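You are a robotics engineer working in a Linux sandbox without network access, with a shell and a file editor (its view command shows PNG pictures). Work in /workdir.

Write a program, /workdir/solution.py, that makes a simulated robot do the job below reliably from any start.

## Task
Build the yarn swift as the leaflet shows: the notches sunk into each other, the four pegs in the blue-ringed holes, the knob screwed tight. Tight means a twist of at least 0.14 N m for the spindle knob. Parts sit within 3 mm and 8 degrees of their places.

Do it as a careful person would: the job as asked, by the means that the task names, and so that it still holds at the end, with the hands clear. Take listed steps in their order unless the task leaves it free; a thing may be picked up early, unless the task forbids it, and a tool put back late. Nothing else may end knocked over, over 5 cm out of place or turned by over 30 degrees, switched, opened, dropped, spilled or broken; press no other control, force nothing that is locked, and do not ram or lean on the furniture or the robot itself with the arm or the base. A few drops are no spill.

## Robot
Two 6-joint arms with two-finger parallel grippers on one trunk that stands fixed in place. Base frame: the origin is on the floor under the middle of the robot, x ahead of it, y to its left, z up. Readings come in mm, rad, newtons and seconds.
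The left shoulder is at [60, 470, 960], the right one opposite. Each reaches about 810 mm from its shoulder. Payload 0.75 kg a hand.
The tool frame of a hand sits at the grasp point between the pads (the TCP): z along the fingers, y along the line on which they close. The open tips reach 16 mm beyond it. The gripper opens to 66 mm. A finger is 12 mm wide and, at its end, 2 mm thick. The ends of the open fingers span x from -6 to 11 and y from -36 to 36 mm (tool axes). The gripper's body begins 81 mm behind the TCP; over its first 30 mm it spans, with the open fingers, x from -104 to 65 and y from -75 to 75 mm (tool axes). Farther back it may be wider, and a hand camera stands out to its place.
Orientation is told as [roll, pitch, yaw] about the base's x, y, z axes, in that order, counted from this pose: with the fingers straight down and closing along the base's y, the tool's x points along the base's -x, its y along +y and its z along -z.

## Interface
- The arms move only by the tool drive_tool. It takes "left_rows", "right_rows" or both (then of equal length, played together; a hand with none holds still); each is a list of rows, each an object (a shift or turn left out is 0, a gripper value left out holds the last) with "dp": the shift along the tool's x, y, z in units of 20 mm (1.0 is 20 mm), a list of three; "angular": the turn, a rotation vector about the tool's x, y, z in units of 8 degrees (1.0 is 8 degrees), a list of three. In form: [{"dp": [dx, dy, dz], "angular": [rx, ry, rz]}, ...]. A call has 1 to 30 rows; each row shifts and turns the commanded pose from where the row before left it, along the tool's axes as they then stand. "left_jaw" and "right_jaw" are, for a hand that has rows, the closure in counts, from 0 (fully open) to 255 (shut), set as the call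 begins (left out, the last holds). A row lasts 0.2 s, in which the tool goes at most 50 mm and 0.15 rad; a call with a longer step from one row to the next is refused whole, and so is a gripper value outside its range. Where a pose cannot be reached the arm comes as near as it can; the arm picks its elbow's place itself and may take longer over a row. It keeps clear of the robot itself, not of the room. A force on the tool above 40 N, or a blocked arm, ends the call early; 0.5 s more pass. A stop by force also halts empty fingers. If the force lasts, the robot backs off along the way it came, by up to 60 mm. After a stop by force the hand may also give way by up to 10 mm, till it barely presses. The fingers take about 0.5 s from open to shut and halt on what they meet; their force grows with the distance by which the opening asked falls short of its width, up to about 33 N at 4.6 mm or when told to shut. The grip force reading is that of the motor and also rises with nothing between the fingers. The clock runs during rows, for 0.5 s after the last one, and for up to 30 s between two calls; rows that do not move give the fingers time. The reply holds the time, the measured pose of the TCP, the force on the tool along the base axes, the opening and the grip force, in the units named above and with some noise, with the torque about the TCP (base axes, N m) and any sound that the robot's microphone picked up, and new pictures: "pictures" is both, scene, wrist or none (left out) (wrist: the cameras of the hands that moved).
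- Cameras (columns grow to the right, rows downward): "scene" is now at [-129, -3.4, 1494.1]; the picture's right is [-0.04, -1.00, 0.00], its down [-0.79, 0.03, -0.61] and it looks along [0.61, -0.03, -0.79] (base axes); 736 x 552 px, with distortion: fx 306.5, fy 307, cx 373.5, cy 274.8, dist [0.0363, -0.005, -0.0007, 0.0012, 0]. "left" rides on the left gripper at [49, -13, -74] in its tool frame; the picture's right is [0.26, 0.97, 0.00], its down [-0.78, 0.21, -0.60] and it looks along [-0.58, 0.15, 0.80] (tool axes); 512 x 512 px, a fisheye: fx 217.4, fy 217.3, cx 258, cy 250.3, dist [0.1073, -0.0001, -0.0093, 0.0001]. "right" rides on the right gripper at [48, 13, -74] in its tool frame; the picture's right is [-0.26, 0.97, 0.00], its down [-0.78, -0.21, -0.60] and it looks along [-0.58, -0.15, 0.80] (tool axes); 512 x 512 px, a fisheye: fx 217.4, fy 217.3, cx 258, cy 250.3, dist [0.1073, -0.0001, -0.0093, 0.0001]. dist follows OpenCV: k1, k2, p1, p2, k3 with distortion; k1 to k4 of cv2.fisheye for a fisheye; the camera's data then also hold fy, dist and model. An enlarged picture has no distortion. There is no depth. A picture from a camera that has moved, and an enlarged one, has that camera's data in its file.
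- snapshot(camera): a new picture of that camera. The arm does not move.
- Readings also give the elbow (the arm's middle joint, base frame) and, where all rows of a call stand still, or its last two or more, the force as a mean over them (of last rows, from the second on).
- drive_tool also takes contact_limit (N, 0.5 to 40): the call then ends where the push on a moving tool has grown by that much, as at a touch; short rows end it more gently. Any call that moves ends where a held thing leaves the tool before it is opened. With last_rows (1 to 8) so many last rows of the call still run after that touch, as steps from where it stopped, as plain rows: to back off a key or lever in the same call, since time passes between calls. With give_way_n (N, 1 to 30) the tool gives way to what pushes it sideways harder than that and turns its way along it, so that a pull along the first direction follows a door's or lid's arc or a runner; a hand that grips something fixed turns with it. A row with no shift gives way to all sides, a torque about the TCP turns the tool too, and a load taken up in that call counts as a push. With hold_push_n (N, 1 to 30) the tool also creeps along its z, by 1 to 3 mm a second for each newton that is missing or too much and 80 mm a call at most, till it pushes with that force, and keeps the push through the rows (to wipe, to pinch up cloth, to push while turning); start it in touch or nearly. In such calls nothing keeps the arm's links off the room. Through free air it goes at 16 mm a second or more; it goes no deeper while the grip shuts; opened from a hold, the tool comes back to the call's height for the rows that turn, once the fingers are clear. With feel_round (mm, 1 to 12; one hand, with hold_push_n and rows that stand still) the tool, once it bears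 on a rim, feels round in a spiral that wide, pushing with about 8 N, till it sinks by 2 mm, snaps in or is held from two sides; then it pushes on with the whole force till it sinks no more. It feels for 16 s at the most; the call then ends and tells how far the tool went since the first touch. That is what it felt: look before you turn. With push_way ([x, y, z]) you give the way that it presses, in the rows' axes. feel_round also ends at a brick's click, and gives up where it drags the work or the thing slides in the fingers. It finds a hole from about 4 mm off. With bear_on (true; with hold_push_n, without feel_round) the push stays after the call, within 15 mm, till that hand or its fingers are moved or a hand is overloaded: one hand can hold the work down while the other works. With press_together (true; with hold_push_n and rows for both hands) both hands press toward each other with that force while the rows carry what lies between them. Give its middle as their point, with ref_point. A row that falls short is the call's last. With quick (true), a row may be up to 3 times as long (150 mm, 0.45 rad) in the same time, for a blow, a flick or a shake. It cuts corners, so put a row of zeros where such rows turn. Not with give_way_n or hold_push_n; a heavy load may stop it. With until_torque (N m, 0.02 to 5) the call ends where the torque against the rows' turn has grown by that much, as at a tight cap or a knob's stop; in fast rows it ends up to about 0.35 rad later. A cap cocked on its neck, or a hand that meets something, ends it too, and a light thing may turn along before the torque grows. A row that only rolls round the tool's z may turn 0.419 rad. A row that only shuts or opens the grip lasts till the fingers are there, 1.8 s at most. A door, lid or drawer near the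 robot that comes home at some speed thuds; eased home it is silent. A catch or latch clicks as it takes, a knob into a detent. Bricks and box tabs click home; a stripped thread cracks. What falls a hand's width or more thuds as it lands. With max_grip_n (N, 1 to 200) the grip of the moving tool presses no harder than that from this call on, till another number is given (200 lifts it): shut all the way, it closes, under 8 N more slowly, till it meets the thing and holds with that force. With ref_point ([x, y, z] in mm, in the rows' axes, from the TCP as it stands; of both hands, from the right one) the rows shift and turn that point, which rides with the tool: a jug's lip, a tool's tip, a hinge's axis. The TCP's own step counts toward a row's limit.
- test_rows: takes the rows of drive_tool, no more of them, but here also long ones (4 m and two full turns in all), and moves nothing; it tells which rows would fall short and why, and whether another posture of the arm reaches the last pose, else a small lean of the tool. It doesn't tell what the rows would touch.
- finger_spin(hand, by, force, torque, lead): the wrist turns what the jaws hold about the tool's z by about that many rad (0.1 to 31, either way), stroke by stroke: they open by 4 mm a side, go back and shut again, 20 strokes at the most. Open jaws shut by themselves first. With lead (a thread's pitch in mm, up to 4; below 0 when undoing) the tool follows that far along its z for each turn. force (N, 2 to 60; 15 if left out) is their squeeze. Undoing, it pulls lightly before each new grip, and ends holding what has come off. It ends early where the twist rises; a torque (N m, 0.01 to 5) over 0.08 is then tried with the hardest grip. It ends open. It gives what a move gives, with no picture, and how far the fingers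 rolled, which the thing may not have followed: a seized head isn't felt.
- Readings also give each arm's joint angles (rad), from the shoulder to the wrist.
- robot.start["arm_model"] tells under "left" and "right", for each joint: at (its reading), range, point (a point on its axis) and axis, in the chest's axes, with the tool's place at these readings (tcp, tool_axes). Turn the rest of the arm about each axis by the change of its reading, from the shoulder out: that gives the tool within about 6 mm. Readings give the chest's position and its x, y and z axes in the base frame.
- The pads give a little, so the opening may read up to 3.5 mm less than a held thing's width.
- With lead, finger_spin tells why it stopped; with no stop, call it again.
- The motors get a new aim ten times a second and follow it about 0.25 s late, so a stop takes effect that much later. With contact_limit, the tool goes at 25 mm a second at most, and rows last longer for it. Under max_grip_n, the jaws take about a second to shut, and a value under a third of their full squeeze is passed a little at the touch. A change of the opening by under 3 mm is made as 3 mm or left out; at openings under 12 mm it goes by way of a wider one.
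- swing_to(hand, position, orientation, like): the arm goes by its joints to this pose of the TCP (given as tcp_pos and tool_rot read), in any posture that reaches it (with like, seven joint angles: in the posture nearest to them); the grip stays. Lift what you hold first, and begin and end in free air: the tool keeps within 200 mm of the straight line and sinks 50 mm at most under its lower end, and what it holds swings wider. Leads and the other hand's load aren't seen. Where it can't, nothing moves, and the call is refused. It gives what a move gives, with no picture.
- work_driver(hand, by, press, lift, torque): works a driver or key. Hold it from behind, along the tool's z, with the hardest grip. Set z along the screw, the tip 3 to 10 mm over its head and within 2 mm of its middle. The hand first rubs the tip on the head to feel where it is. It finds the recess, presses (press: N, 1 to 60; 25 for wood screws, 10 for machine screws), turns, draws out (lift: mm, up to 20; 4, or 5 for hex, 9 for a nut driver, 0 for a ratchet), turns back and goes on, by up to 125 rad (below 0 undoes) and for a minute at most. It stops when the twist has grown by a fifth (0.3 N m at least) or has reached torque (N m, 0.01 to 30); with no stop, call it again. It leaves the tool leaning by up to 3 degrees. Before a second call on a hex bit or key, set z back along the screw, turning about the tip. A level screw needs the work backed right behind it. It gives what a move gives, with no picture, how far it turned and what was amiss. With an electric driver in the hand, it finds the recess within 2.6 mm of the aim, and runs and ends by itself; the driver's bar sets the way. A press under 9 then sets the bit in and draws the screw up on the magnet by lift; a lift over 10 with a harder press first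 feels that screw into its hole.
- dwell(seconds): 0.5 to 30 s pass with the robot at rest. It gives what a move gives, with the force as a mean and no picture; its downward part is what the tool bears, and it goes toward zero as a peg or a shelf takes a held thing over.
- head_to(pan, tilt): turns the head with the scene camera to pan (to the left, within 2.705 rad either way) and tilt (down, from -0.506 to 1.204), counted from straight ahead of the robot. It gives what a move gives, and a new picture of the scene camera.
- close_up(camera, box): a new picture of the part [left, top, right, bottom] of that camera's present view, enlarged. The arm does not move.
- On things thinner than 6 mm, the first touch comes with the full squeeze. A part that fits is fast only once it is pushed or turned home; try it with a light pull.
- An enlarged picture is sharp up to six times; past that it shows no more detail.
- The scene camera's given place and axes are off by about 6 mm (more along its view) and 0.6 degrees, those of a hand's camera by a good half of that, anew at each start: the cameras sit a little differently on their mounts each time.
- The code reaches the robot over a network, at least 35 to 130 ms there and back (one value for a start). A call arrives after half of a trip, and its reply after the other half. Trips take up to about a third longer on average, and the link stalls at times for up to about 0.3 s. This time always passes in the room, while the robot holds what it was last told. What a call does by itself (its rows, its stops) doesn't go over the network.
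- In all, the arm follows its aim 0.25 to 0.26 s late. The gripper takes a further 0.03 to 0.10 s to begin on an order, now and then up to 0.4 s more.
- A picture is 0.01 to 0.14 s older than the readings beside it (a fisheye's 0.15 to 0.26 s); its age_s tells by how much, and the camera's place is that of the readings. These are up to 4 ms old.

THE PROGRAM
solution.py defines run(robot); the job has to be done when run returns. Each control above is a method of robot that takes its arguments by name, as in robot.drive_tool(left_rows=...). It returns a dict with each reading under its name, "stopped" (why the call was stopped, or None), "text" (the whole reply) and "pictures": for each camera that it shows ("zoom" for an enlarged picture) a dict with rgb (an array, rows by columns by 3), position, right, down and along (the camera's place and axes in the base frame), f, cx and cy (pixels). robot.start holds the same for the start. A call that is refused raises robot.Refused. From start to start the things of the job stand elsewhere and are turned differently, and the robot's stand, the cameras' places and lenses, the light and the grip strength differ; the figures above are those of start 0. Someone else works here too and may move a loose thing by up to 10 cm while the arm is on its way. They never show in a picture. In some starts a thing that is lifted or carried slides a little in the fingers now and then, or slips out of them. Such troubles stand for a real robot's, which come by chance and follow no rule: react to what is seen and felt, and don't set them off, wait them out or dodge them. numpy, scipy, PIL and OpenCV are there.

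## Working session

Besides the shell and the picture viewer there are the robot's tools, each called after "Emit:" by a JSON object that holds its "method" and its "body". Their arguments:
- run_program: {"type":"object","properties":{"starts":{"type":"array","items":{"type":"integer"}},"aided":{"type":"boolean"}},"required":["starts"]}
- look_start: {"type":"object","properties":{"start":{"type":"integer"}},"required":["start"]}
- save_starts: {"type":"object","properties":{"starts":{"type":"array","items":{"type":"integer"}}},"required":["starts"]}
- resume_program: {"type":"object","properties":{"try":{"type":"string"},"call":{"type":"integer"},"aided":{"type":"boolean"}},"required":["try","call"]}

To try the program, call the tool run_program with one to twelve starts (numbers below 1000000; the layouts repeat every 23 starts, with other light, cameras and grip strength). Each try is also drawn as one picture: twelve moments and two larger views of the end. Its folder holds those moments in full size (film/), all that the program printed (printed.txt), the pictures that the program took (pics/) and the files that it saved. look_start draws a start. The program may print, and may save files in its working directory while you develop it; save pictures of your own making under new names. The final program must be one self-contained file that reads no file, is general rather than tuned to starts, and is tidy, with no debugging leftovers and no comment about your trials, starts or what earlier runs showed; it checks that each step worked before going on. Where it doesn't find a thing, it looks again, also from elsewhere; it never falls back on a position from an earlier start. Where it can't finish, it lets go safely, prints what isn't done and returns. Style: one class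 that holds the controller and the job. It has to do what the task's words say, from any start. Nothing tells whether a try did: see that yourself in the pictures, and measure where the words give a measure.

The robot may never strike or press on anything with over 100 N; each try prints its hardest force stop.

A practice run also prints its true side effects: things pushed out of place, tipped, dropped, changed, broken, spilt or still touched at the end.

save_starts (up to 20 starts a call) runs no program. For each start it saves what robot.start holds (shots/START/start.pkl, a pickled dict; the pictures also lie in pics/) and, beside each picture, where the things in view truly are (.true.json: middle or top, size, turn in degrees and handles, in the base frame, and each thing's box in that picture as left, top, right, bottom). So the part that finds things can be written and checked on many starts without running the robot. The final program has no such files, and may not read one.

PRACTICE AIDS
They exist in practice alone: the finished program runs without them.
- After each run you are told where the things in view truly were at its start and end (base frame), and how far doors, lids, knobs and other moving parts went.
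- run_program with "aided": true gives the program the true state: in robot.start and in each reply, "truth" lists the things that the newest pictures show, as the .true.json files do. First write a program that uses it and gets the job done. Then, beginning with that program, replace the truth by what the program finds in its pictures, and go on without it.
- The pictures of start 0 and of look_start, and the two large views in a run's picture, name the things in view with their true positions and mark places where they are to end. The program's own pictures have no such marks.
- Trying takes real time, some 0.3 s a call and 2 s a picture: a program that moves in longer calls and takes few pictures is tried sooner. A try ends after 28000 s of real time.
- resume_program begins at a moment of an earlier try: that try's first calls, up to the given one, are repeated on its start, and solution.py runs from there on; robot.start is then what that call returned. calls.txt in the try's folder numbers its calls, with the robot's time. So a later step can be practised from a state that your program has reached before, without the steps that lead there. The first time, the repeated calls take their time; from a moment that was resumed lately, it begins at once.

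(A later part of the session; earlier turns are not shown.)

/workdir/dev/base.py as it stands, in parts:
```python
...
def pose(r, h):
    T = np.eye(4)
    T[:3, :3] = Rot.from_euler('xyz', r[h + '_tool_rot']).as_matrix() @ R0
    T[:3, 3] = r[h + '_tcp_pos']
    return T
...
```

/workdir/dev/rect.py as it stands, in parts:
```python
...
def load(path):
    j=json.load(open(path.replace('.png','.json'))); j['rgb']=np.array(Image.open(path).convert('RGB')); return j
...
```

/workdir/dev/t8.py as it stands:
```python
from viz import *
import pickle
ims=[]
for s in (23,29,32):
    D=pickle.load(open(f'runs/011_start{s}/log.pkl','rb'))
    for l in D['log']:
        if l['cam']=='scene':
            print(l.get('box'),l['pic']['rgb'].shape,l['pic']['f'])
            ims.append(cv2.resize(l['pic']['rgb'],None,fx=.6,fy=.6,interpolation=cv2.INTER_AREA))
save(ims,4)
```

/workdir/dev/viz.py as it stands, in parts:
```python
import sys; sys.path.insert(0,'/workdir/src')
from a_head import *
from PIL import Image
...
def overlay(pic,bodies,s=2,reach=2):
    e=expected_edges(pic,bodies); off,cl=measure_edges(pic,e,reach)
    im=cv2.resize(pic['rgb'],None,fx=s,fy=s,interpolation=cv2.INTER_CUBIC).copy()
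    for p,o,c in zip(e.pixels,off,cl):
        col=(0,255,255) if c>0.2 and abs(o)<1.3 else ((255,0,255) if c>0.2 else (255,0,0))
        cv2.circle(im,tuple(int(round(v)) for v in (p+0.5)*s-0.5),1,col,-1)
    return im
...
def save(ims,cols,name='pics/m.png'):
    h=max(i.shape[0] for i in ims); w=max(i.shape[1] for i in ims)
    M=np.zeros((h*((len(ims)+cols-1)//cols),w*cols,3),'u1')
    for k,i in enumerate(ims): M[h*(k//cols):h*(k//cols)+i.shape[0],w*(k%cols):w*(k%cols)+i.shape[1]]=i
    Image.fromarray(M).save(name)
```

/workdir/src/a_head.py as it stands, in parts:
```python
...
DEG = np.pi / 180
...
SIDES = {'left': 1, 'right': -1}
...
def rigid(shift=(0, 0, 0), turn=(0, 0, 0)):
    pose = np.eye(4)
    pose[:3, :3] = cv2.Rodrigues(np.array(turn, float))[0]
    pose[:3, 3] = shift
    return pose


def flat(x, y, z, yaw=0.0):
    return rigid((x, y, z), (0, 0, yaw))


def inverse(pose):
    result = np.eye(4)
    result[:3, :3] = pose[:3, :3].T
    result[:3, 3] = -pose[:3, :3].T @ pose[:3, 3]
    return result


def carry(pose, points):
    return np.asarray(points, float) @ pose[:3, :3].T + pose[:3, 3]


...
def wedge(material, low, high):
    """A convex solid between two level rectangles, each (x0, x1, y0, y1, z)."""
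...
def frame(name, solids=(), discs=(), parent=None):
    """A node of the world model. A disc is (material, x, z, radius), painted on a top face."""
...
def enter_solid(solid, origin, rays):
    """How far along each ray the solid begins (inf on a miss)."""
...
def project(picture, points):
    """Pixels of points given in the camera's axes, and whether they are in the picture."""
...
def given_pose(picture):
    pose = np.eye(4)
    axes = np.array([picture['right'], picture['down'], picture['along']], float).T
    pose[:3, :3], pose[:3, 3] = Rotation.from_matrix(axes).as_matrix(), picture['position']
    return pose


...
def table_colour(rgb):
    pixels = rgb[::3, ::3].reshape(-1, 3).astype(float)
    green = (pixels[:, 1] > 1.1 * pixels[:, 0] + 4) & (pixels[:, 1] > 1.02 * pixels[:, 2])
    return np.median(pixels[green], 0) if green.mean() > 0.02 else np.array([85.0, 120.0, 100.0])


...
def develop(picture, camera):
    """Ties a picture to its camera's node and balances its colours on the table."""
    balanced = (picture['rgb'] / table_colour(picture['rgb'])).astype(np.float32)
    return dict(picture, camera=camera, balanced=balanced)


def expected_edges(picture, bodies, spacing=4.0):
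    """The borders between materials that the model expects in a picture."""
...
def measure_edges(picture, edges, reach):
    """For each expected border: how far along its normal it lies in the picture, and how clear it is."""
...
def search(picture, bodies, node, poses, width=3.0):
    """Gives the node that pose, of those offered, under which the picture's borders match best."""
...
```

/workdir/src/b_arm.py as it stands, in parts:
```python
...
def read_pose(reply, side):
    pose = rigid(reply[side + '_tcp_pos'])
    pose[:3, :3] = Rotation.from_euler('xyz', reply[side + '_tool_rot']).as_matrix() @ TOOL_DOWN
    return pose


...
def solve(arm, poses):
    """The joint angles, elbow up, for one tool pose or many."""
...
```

View /workdir/pics/m.png

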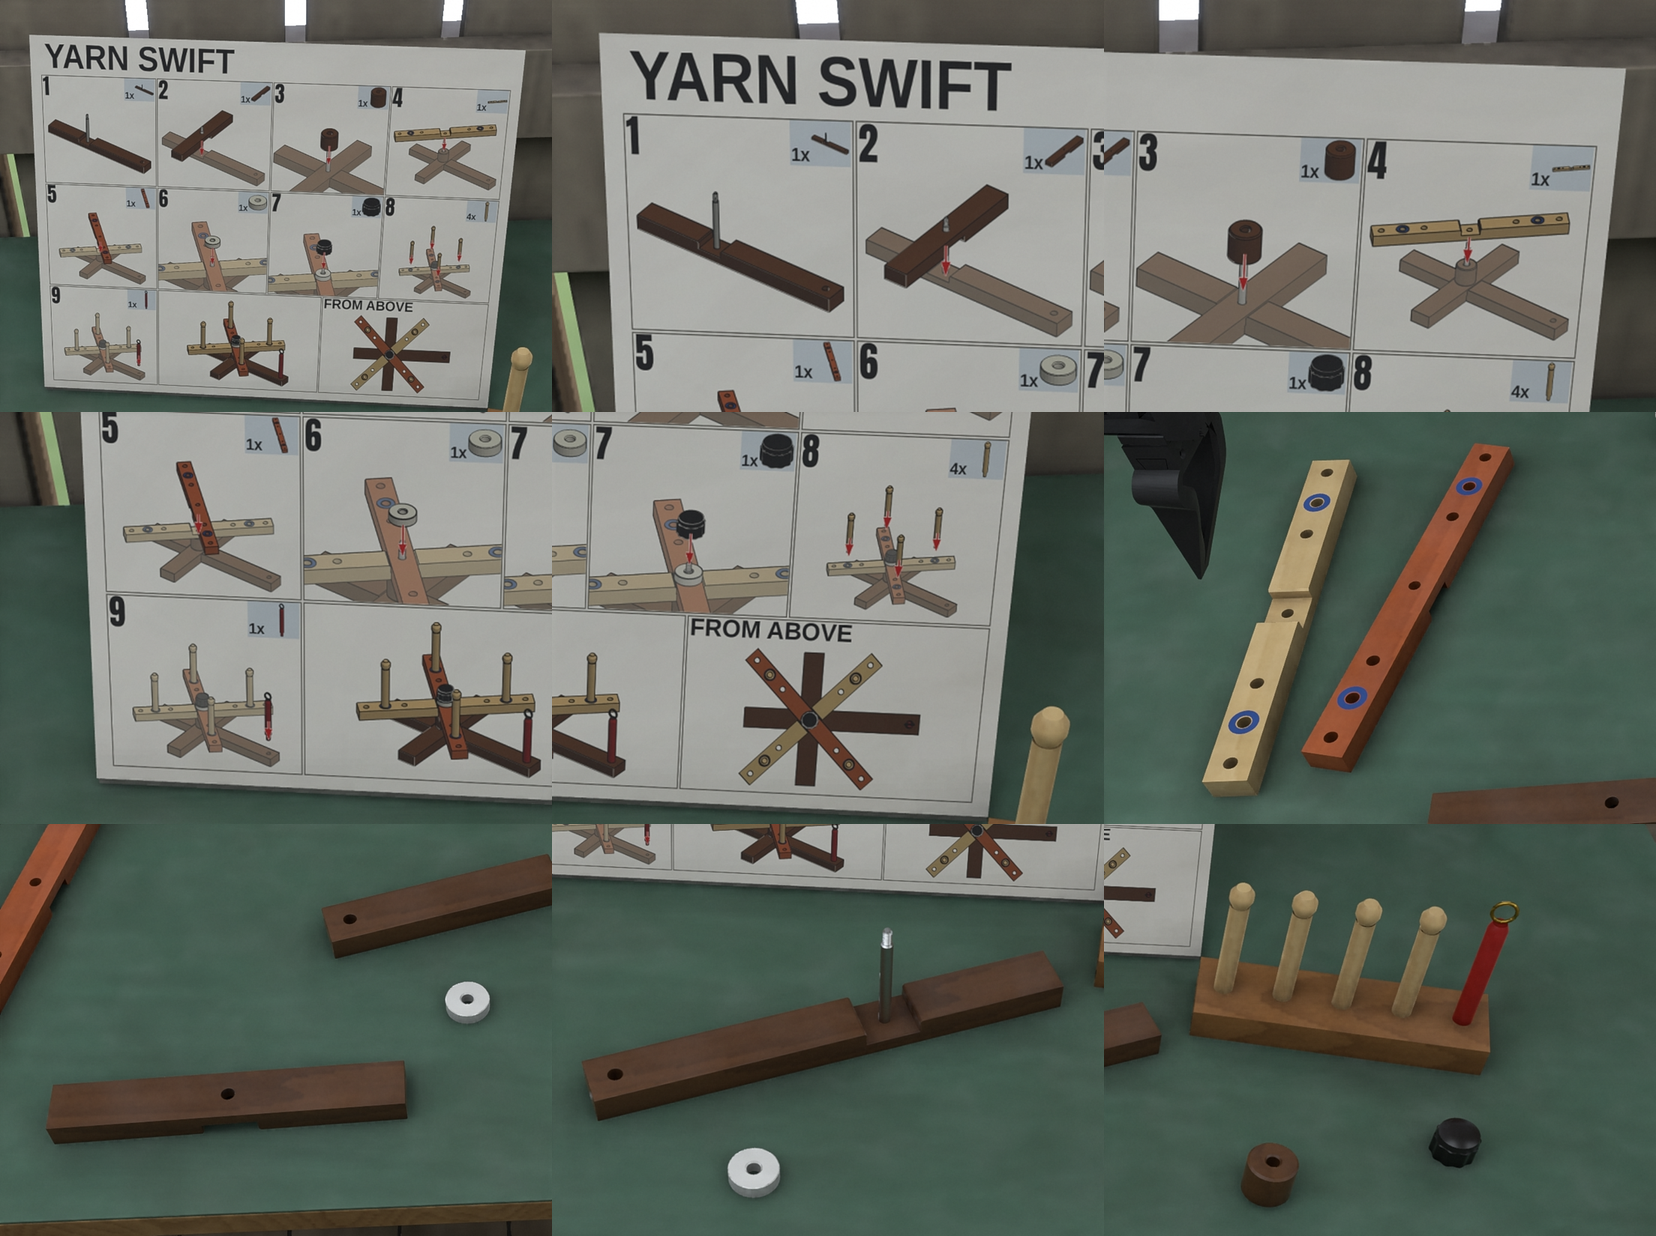

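```bash
cd /workdir && python dev/t8.py
```

```text
None (552, 736, 3) 323.7
[442.0, 195.0, 691.0, 360.0] (550, 736, 3) 995.0
[264.0, 196.0, 484.0, 358.0] (550, 736, 3) 1087.1
[59.0, 195.0, 306.0, 359.0] (550, 736, 3) 994.6
None (552, 736, 3) 335.2
[445.0, 193.0, 703.0, 364.0] (550, 736, 3) 994.6
[260.0, 194.0, 488.0, 362.0] (550, 736, 3) 1086.3
[48.0, 193.0, 304.0, 363.0] (550, 736, 3) 993.9
None (552, 736, 3) 367.3
[451.0, 184.0, 733.0, 371.0] (550, 736, 3) 996.6
[249.0, 186.0, 498.0, 369.0] (550, 736, 3) 1090.1
[16.0, 185.0, 296.0, 371.0] (550, 736, 3) 995.8
```

View /workdir/pics/m.png

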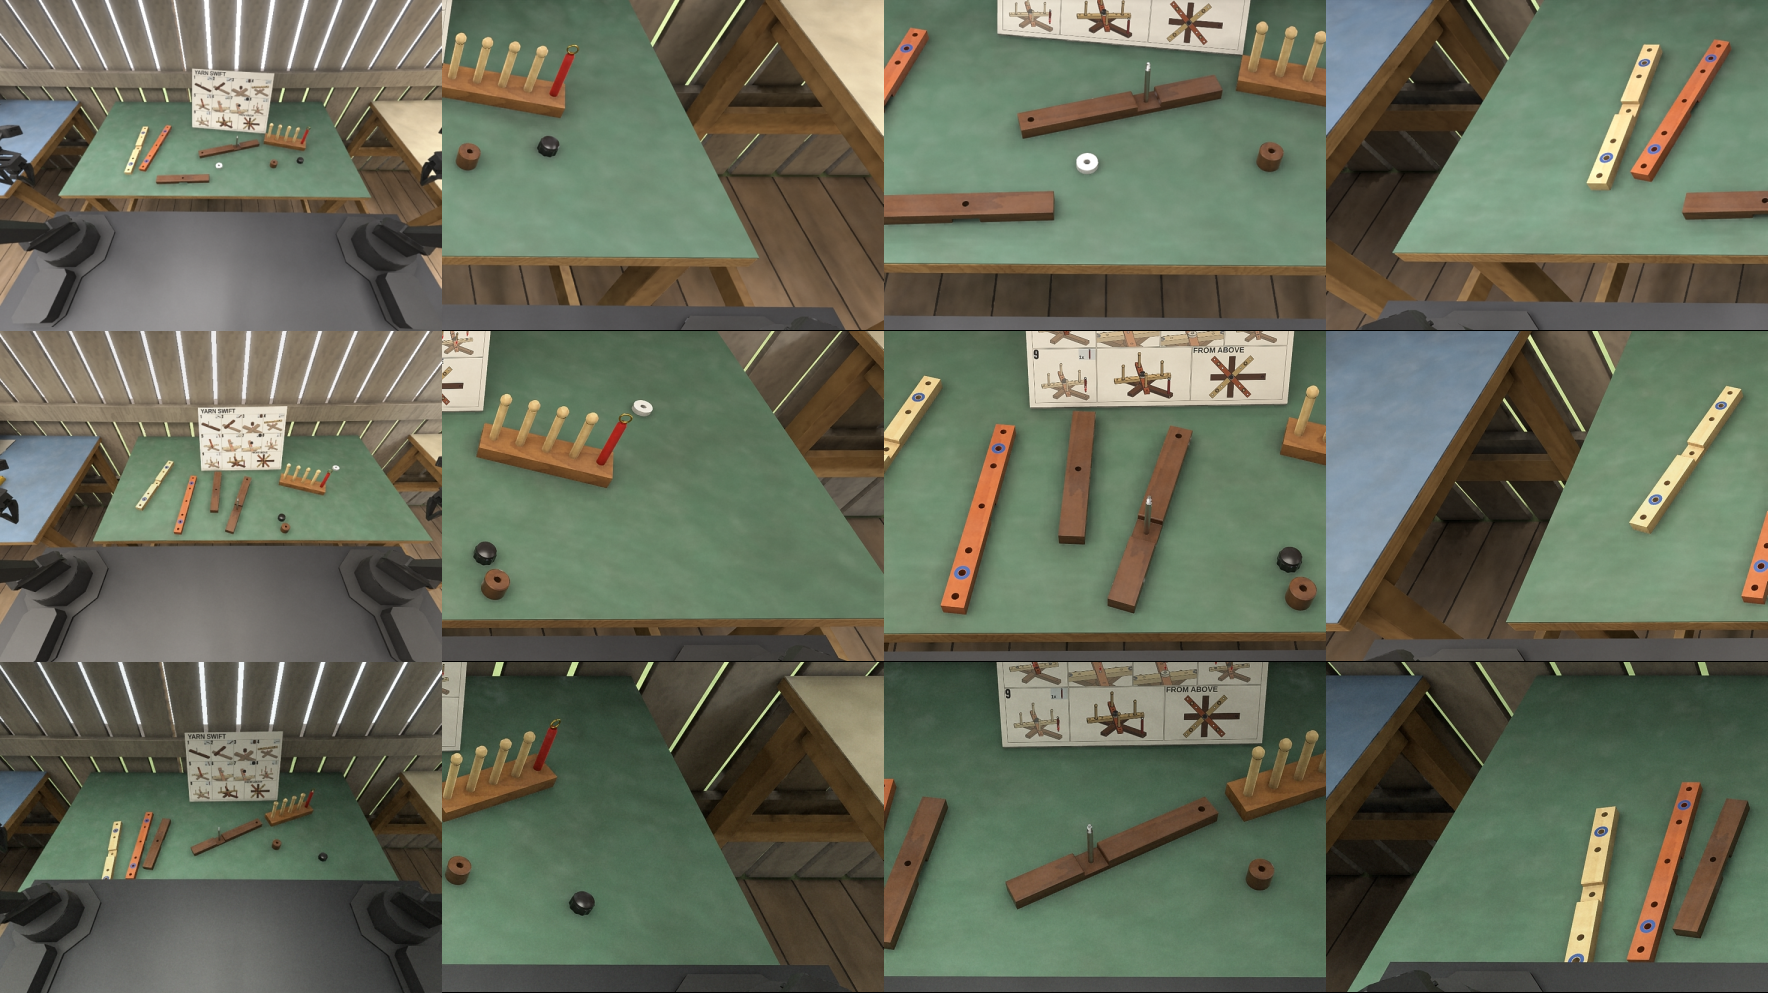

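```bash
cd /workdir && cat > dev/t9.py <<'E'
from viz import *
import pickle
ims=[]
D=pickle.load(open(f'runs/011_start23/log.pkl','rb'))
for l in D['log']:
    if l['tag']=='finger':
        im=(255*(l['pic']['rgb']/255.)**0.6).astype('u1'); ims.append(im)
save(ims,3)
E
python dev/t9.py
```

```text
(no output)
```

View /workdir/pics/m.png

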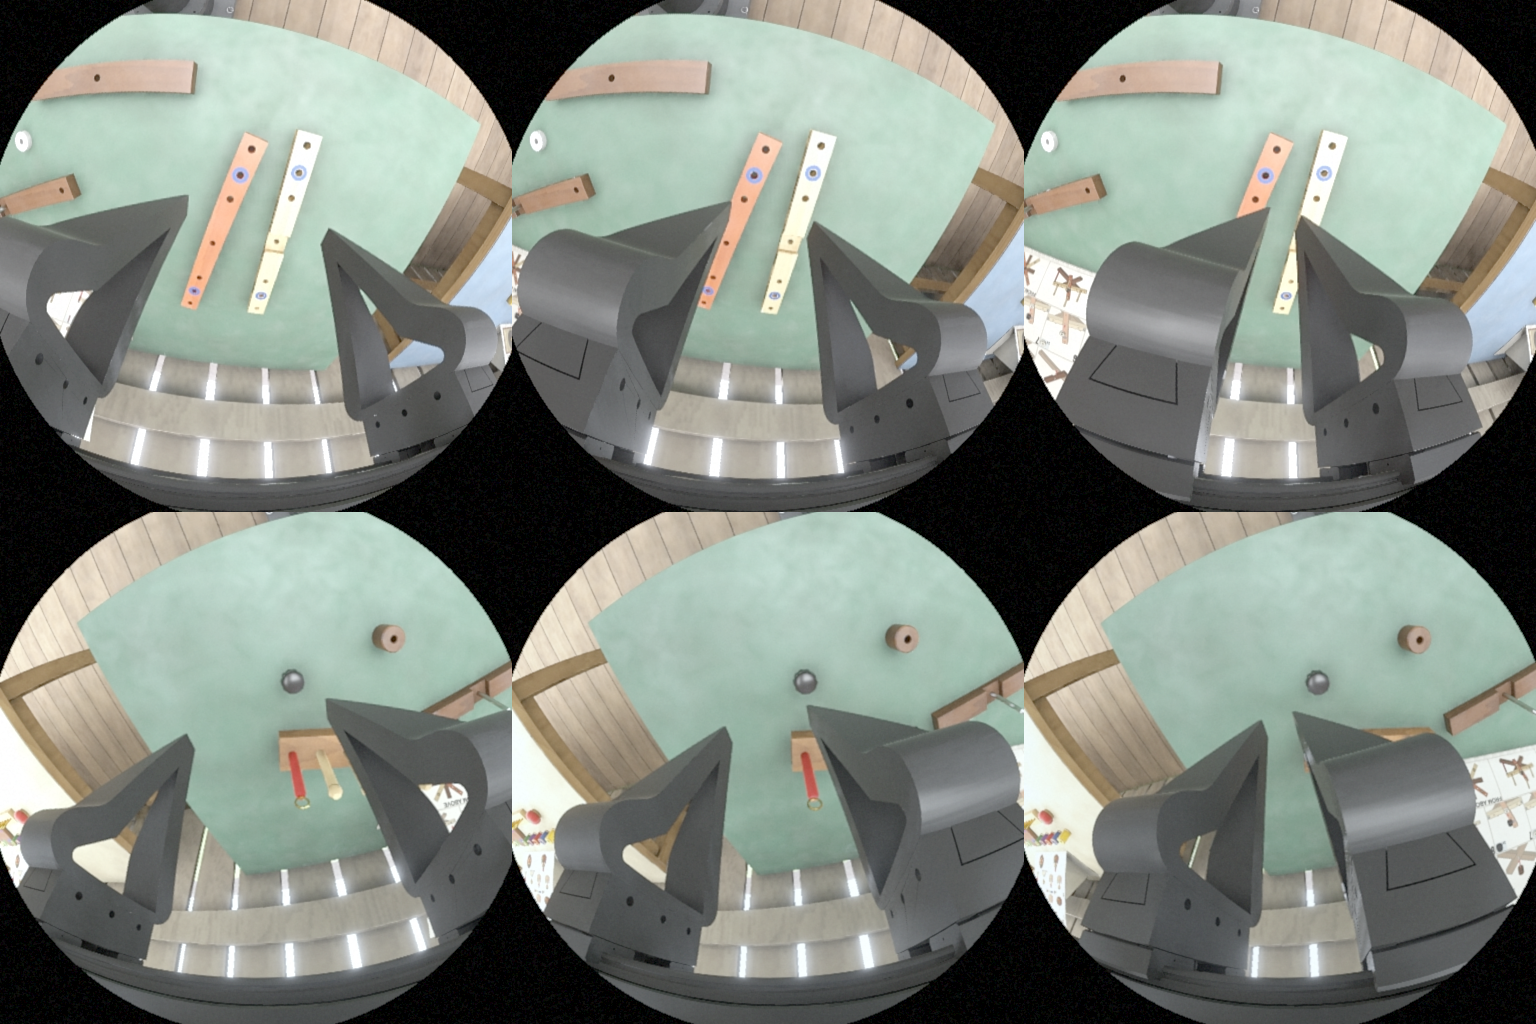

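```bash
cd /workdir && sed -i 's#^from a_head import \*#exec(open("/workdir/src/a_head.py").read()+open("/workdir/src/b_arm.py").read())#' dev/viz.py && cat > dev/t10.py <<'E'
from viz import *
import pickle
ZB=-14.
def lv(side,x0,x1,i,o,z): return (x0,x1,*sorted((side*i,side*o)),z)
def shape(p,side): return [wedge('finger',lv(side,p[0],p[1],p[7],p[7]+p[2],ZB),lv(side,p[3],p[4],p[7],p[7]+p[5],p[6])),
   wedge('unknown',lv(side,p[0]-10,p[1]+12,p[7],p[7]+p[2]+20,-60),lv(side,p[0],p[1],p[7],p[7]+p[2],ZB))]
def pt(p,n,side):
    x0=p[0]+(p[3]-p[0])*n[:,2]; x1=p[1]+(p[4]-p[1])*n[:,2]; t=p[2]+(p[5]-p[2])*n[:,2]
    return np.c_[x0+(x1-x0)*n[:,0],side*(p[7]+t*n[:,1]),ZB+(p[6]-ZB)*n[:,2]]
def norm(p,l,side):
    s=(l[:,2]-ZB)/(p[6]-ZB); x0=p[0]+(p[3]-p[0])*s; x1=p[1]+(p[4]-p[1])*s; t=p[2]+(p[5]-p[2])*s
    return np.c_[(l[:,0]-x0)/(x1-x0),(l[:,1]*side-p[7])/t,s]
cams=[]
for s in range(23,35):
    D=pickle.load(open(f'runs/011_start{s}/log.pkl','rb'))
    for h in SIDES:
        L=[l for l in D['log'] if l['cam']==h]; M=inverse(read_pose(L[0]['r'],h))@given_pose(L[0]['pic'])
        hand=frame('h'); hand.pose=flat(0,0,900)@np.diag([-1,1,-1,1.]); c=frame('c',parent=hand); c.pose=M.copy()
        cams.append(SimpleNamespace(h=h,s=s,M=M,c=c,hand=hand,e=np.zeros(6),pics=[(develop(l['pic'],c),l['r'][h+'_finger_gap']) for l in L]))
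p=np.array([-8.5,20,15.5,-3,7.5,1.,16,0.5])
def bodies(c,gap):
    fs=[frame('f',shape(p,sd),parent=c.hand) for sd in (1,-1)]
    for f,sd in zip(fs,(1,-1)): f.pose=rigid((0,sd*gap/2,0))
    return fs
for c in cams:
    pic,gap=c.pics[0]
    search(pic,bodies(c,gap),c.c,[rigid(d)@c.M for d in itertools.product(np.arange(-9,9.1,1.5),repeat=3)],3); c.e[:3]=c.c.pose[:3,3]-c.M[:3,3]
SG=np.array([3.5]*3+[.006]*3)
for reach in (10,8,6,4,3,3,2,2):
    n=8+6*len(cams); A=np.zeros((n,n)); b=np.zeros(n); A[:8,:8]=np.eye(8)*0.05; res=[]
    for k,c in enumerate(cams):
        ix=np.r_[0:8,8+6*k:14+6*k]; A[ix[8:],ix[8:]]+=1/SG**2; b[ix[8:]]-=c.e/SG**2
        cam=lambda e:rigid(e[:3])@c.M@rigid(turn=e[3:])
        c.c.pose=cam(c.e)
        for pic,gap in c.pics:
            e=expected_edges(pic,bodies(c,gap)); o,cl=measure_edges(pic,e,reach); sd=1-2*e.owner; nn=norm(p,e.local,sd)
            def f(v): return (project(pic,carry(inverse(cam(v[8:])),pt(v[:8],nn,sd)+np.outer(sd,(0,gap/2,0))))[0]*e.normal).sum(1)
            v=np.r_[p,c.e]; J=np.array([(f(v+1e-5*d)-f(v))/1e-5 for d in np.eye(14)]).T
            w=(cl>0.25)/(1+(o/max(reach/3,.7))**2)**2; A[np.ix_(ix,ix)]+=J.T@(J*w[:,None]); b[ix]+=J.T@(w*o); res.append(abs(o[cl>.25]))
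    d=np.linalg.solve(A,b); p=p+d[:8]; p[5]=max(p[5],.2)
    for k,c in enumerate(cams): c.e=c.e+d[8+6*k:14+6*k]
    print(p,np.median(np.concatenate(res)),(np.concatenate(res)<1).mean())
E=np.array([c.e for c in cams]); print(E.mean(0),E.std(0)*[1,1,1,57,57,57]); print(E[0::2].mean(0),E[1::2].mean(0))
pickle.dump([(c.h,c.c.pose,[(q['rgb'],{k:v for k,v in q.items() if k not in('camera','balanced')},g) for q,g in c.pics]) for c in cams],open('dev/fing.pkl','wb'))
save([overlay(pic,bodies(c,g),2)[300:700,250:850] for c in cams[:2] for pic,g in c.pics],3)
E
python dev/t10.py
```

```text
[-7.26 17.29 10.8  -2.37  7.81  2.71 17.13  0.99] 1.9181613601345817 0.2805145905240038
[-7.08 16.15 11.88 -2.35  7.9   1.46 18.16  1.04] 1.0004125690779793 0.4997393117831074
[-7.01 15.7  12.4  -2.29  8.2   0.75 18.18  1.01] 0.4503899164392487 0.757947434292866
[-6.9  15.53 12.69 -2.2   8.37  0.5  17.97  0.98] 0.263749226005763 0.834832583708146
[-6.82 15.45 12.87 -2.11  8.49  0.35 17.8   0.94] 0.21253102941104612 0.8540772532188842
[-6.74 15.41 12.96 -2.07  8.57  0.25 17.69  0.91] 0.19577809664924875 0.8550615423260487
[-6.66 15.37 13.1  -1.98  8.67  0.2  17.55  0.88] 0.18350772604857218 0.8719574036511156
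[-6.59 15.35 13.16 -1.93  8.73  0.2  17.46  0.86] 0.17941690062006374 0.8694437388874777
[-0.   -1.03  0.    0.    0.    0.  ] [2.86 1.98 4.21 0.13 0.15 0.2 ]
[ 0.29 -0.46 -1.18  0.   -0.   -0.  ] [-0.3  -1.6   1.19  0.    0.    0.  ]
```

View /workdir/pics/m.png

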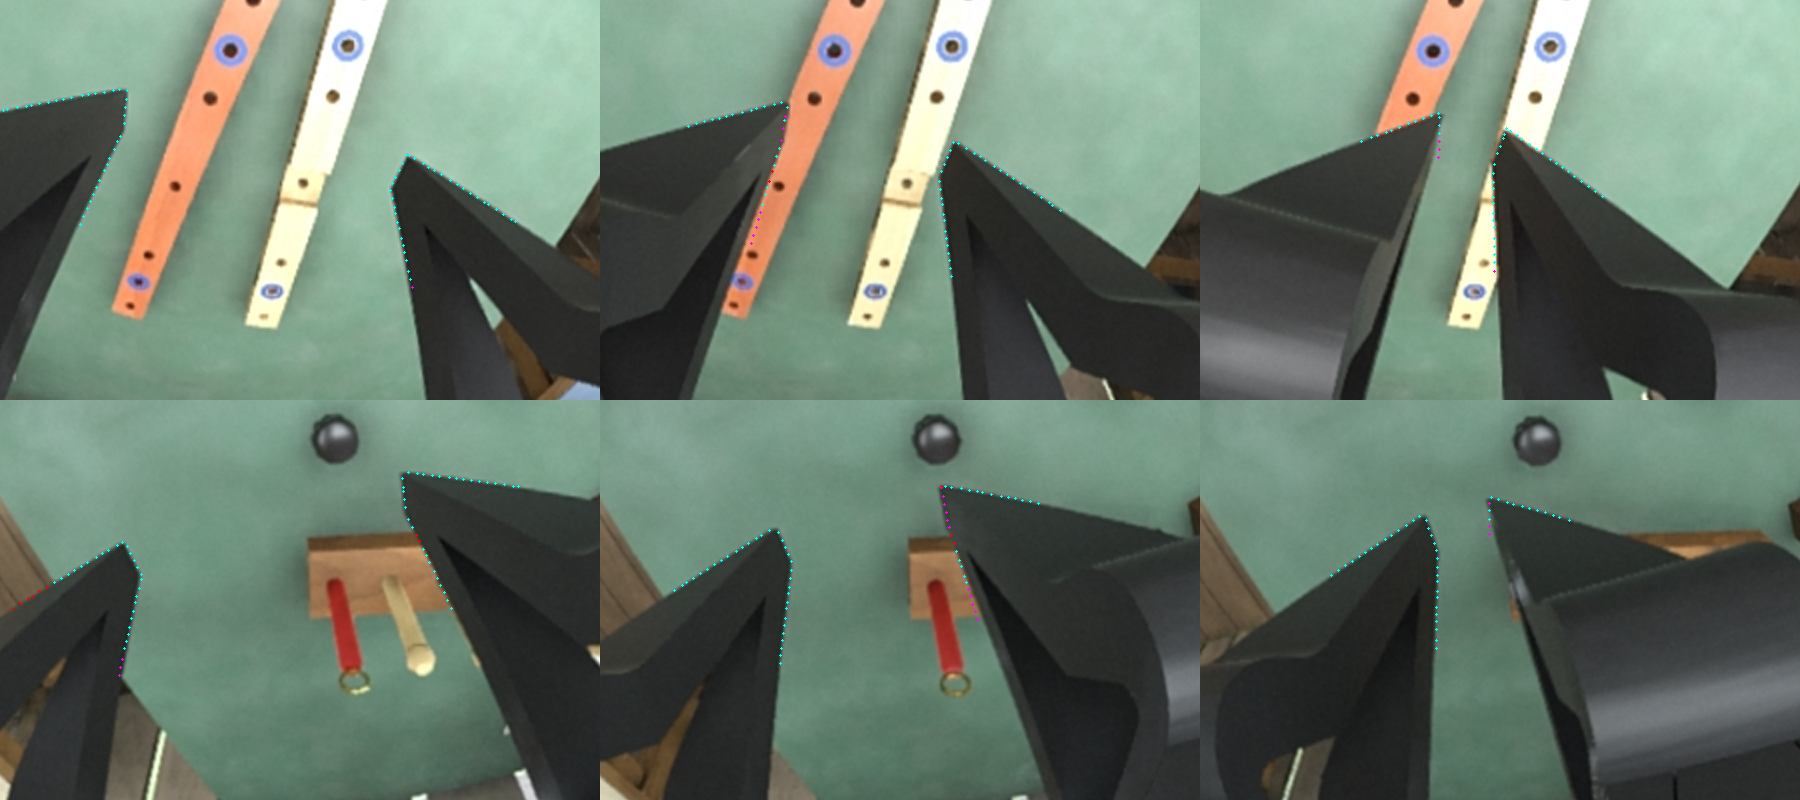

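```bash
cd /workdir && python - <<'E'
import re
s=open('dev/t10.py').read()
s=s.replace("lv(side,p[0],p[1],p[7],p[7]+p[2],ZB),lv(side,p[3],p[4],p[7],p[7]+p[5],p[6]))","lv(side,p[0],p[1],p[5],p[5]+p[2],ZB),lv(side,p[3],p[4],p[7],p[7]+.3,p[6]))")
s=s.replace("lv(side,p[0]-10,p[1]+12,p[7],p[7]+p[2]+20,-60),lv(side,p[0],p[1],p[7],p[7]+p[2],ZB))","lv(side,p[0]-7,p[1]+12,p[5]+2,p[7]+p[2]+20,-60),lv(side,p[0],p[1],p[5],p[5]+p[2],ZB))")
s=s.replace("t=p[2]+(p[5]-p[2])*n[:,2]","t=p[2]+(.3-p[2])*n[:,2]").replace("side*(p[7]+t*n[:,1])","side*(p[5]+(p[7]-p[5])*n[:,2]+t*n[:,1])")
s=s.replace("t=p[2]+(p[5]-p[2])*s","t=p[2]+(.3-p[2])*s").replace("(l[:,1]*side-p[7])/t","(l[:,1]*side-p[5]-(p[7]-p[5])*s)/t")
s=s.replace("p=np.array([-8.5,20,15.5,-3,7.5,1.,16,0.5])","p=np.array([-7.6,14,12.5,-3,7.5,1.2,16.2,0.7])").replace("; p[5]=max(p[5],.2)","")
s=s.replace("res=[]\n","res=[]; A[6,6]+=100; b[6]+=100*(16.2-p[6]); A[3,3]+=100; b[3]+=100*(-3-p[3])\n").replace("(10,8,6,4,3,3,2,2)","(6,4,3,3,2,2,2,2)")
open('dev/t10.py','w').write(s)
E
python dev/t10.py | tail -4
cat > dev/t11.py <<'E'
from viz import *
import pickle
from scipy.optimize import minimize
C=pickle.load(open('dev/fing.pkl','rb'))
def rays_of(pic,step):
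    v,u=np.mgrid[4:508:step,4:508:step]; x=(u-pic['cx'])/pic['f']; y=(v-pic['cy'])/pic['fy']; r=np.hypot(x,y)+1e-9
    a=np.linspace(0,1.15,200); th=np.interp(r,a*np.polyval(np.r_[pic['dist'][::-1],1],a*a),a)
    return np.stack([np.sin(th)*x/r,np.sin(th)*y/r,np.cos(th)],-1),th<62*DEG,(v,u)
V=[]
for h,M,P in C[:10]:
    for rgb,pic,g in P:
        R,ok,ix=rays_of(pic,9); c=rgb[ix].astype(float); tc=table_colour(rgb)
        dark=(c.max(2)<0.75*tc[1])&(c.max(2)-c.min(2)<14); green=c[...,1]>1.1*c[...,0]+6
        V.append((M,g,R[ok]@M[:3,:3].T,np.where(dark,1.,np.where(green|(c.max(2)>tc[1]),-.4,0))[ok]))
def lv(side,x0,x1,i,o,z): return (x0,x1,*sorted((side*i,side*o)),z)
def shape(p,side): return [wedge('finger',lv(side,-7.5,14,1.6,13.8,-14),lv(side,-3,7.5,.5,.8,16.2)),
   wedge('unknown',lv(side,p[0],p[1],p[2],p[3],-81),lv(side,-7.5,14,1.6,13.8,-14)),wedge('unknown',lv(side,p[4],p[5],p[6],p[7],-81),lv(side,p[4],p[8],p[6],p[7],p[9]))]
def hit(p,M,g,R,S=None):
    S=S or {sd:shape(p,sd) for sd in (1,-1)}
    return np.any([enter_solid(s,M[:3,3]-(0,sd*g/2,0),R)<1e9 for sd in (1,-1) for s in S[sd]],0)
def cost(p):
    S={sd:shape(p,sd) for sd in (1,-1)}
    return -sum((hit(p,M,g,R,S)*w).sum() for M,g,R,w in V)/len(V)
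p=np.array([-17,20,3,35,0,20,3,22,28,-35.])
r=minimize(cost,p,method='Nelder-Mead',options=dict(maxfev=350,initial_simplex=np.vstack([p,p+np.eye(10)*4]))); p=r.x; print(p,r.fun)
ims=[]
for h,M,P in C[10:12]:
    for rgb,pic,g in P:
        R,ok,ix=rays_of(pic,1); m=hit(p,M,g,R.reshape(-1,3)@M[:3,:3].T).reshape(ok.shape)&ok
        im=(255*(rgb[ix]/255.)**.6).astype('u1'); im[m,0]=im[m,0]//2+127; ims.append(cv2.resize(im,None,fx=.7,fy=.7))
save(ims,3)
E
python dev/t11.py
```

```text
[-13.37  12.92  12.38  -2.96   7.43   2.91  16.18   0.07] 0.11344797479189839 0.9778721502011622
[-13.37  12.92  12.37  -2.96   7.42   2.92  16.18   0.07] 0.11415224285476899 0.9772625947391886
[-2.27 -1.04  0.93 -0.    0.    0.  ] [2.96 1.97 4.29 0.11 0.11 0.2 ]
[-1.95 -0.74 -0.24 -0.    0.    0.  ] [-2.6  -1.34  2.11 -0.    0.    0.  ]
[-15.    27.16 -29.4   38.69   4.93  22.8   12.3   32.9   21.05 -39.69] -768.0533333333334
```

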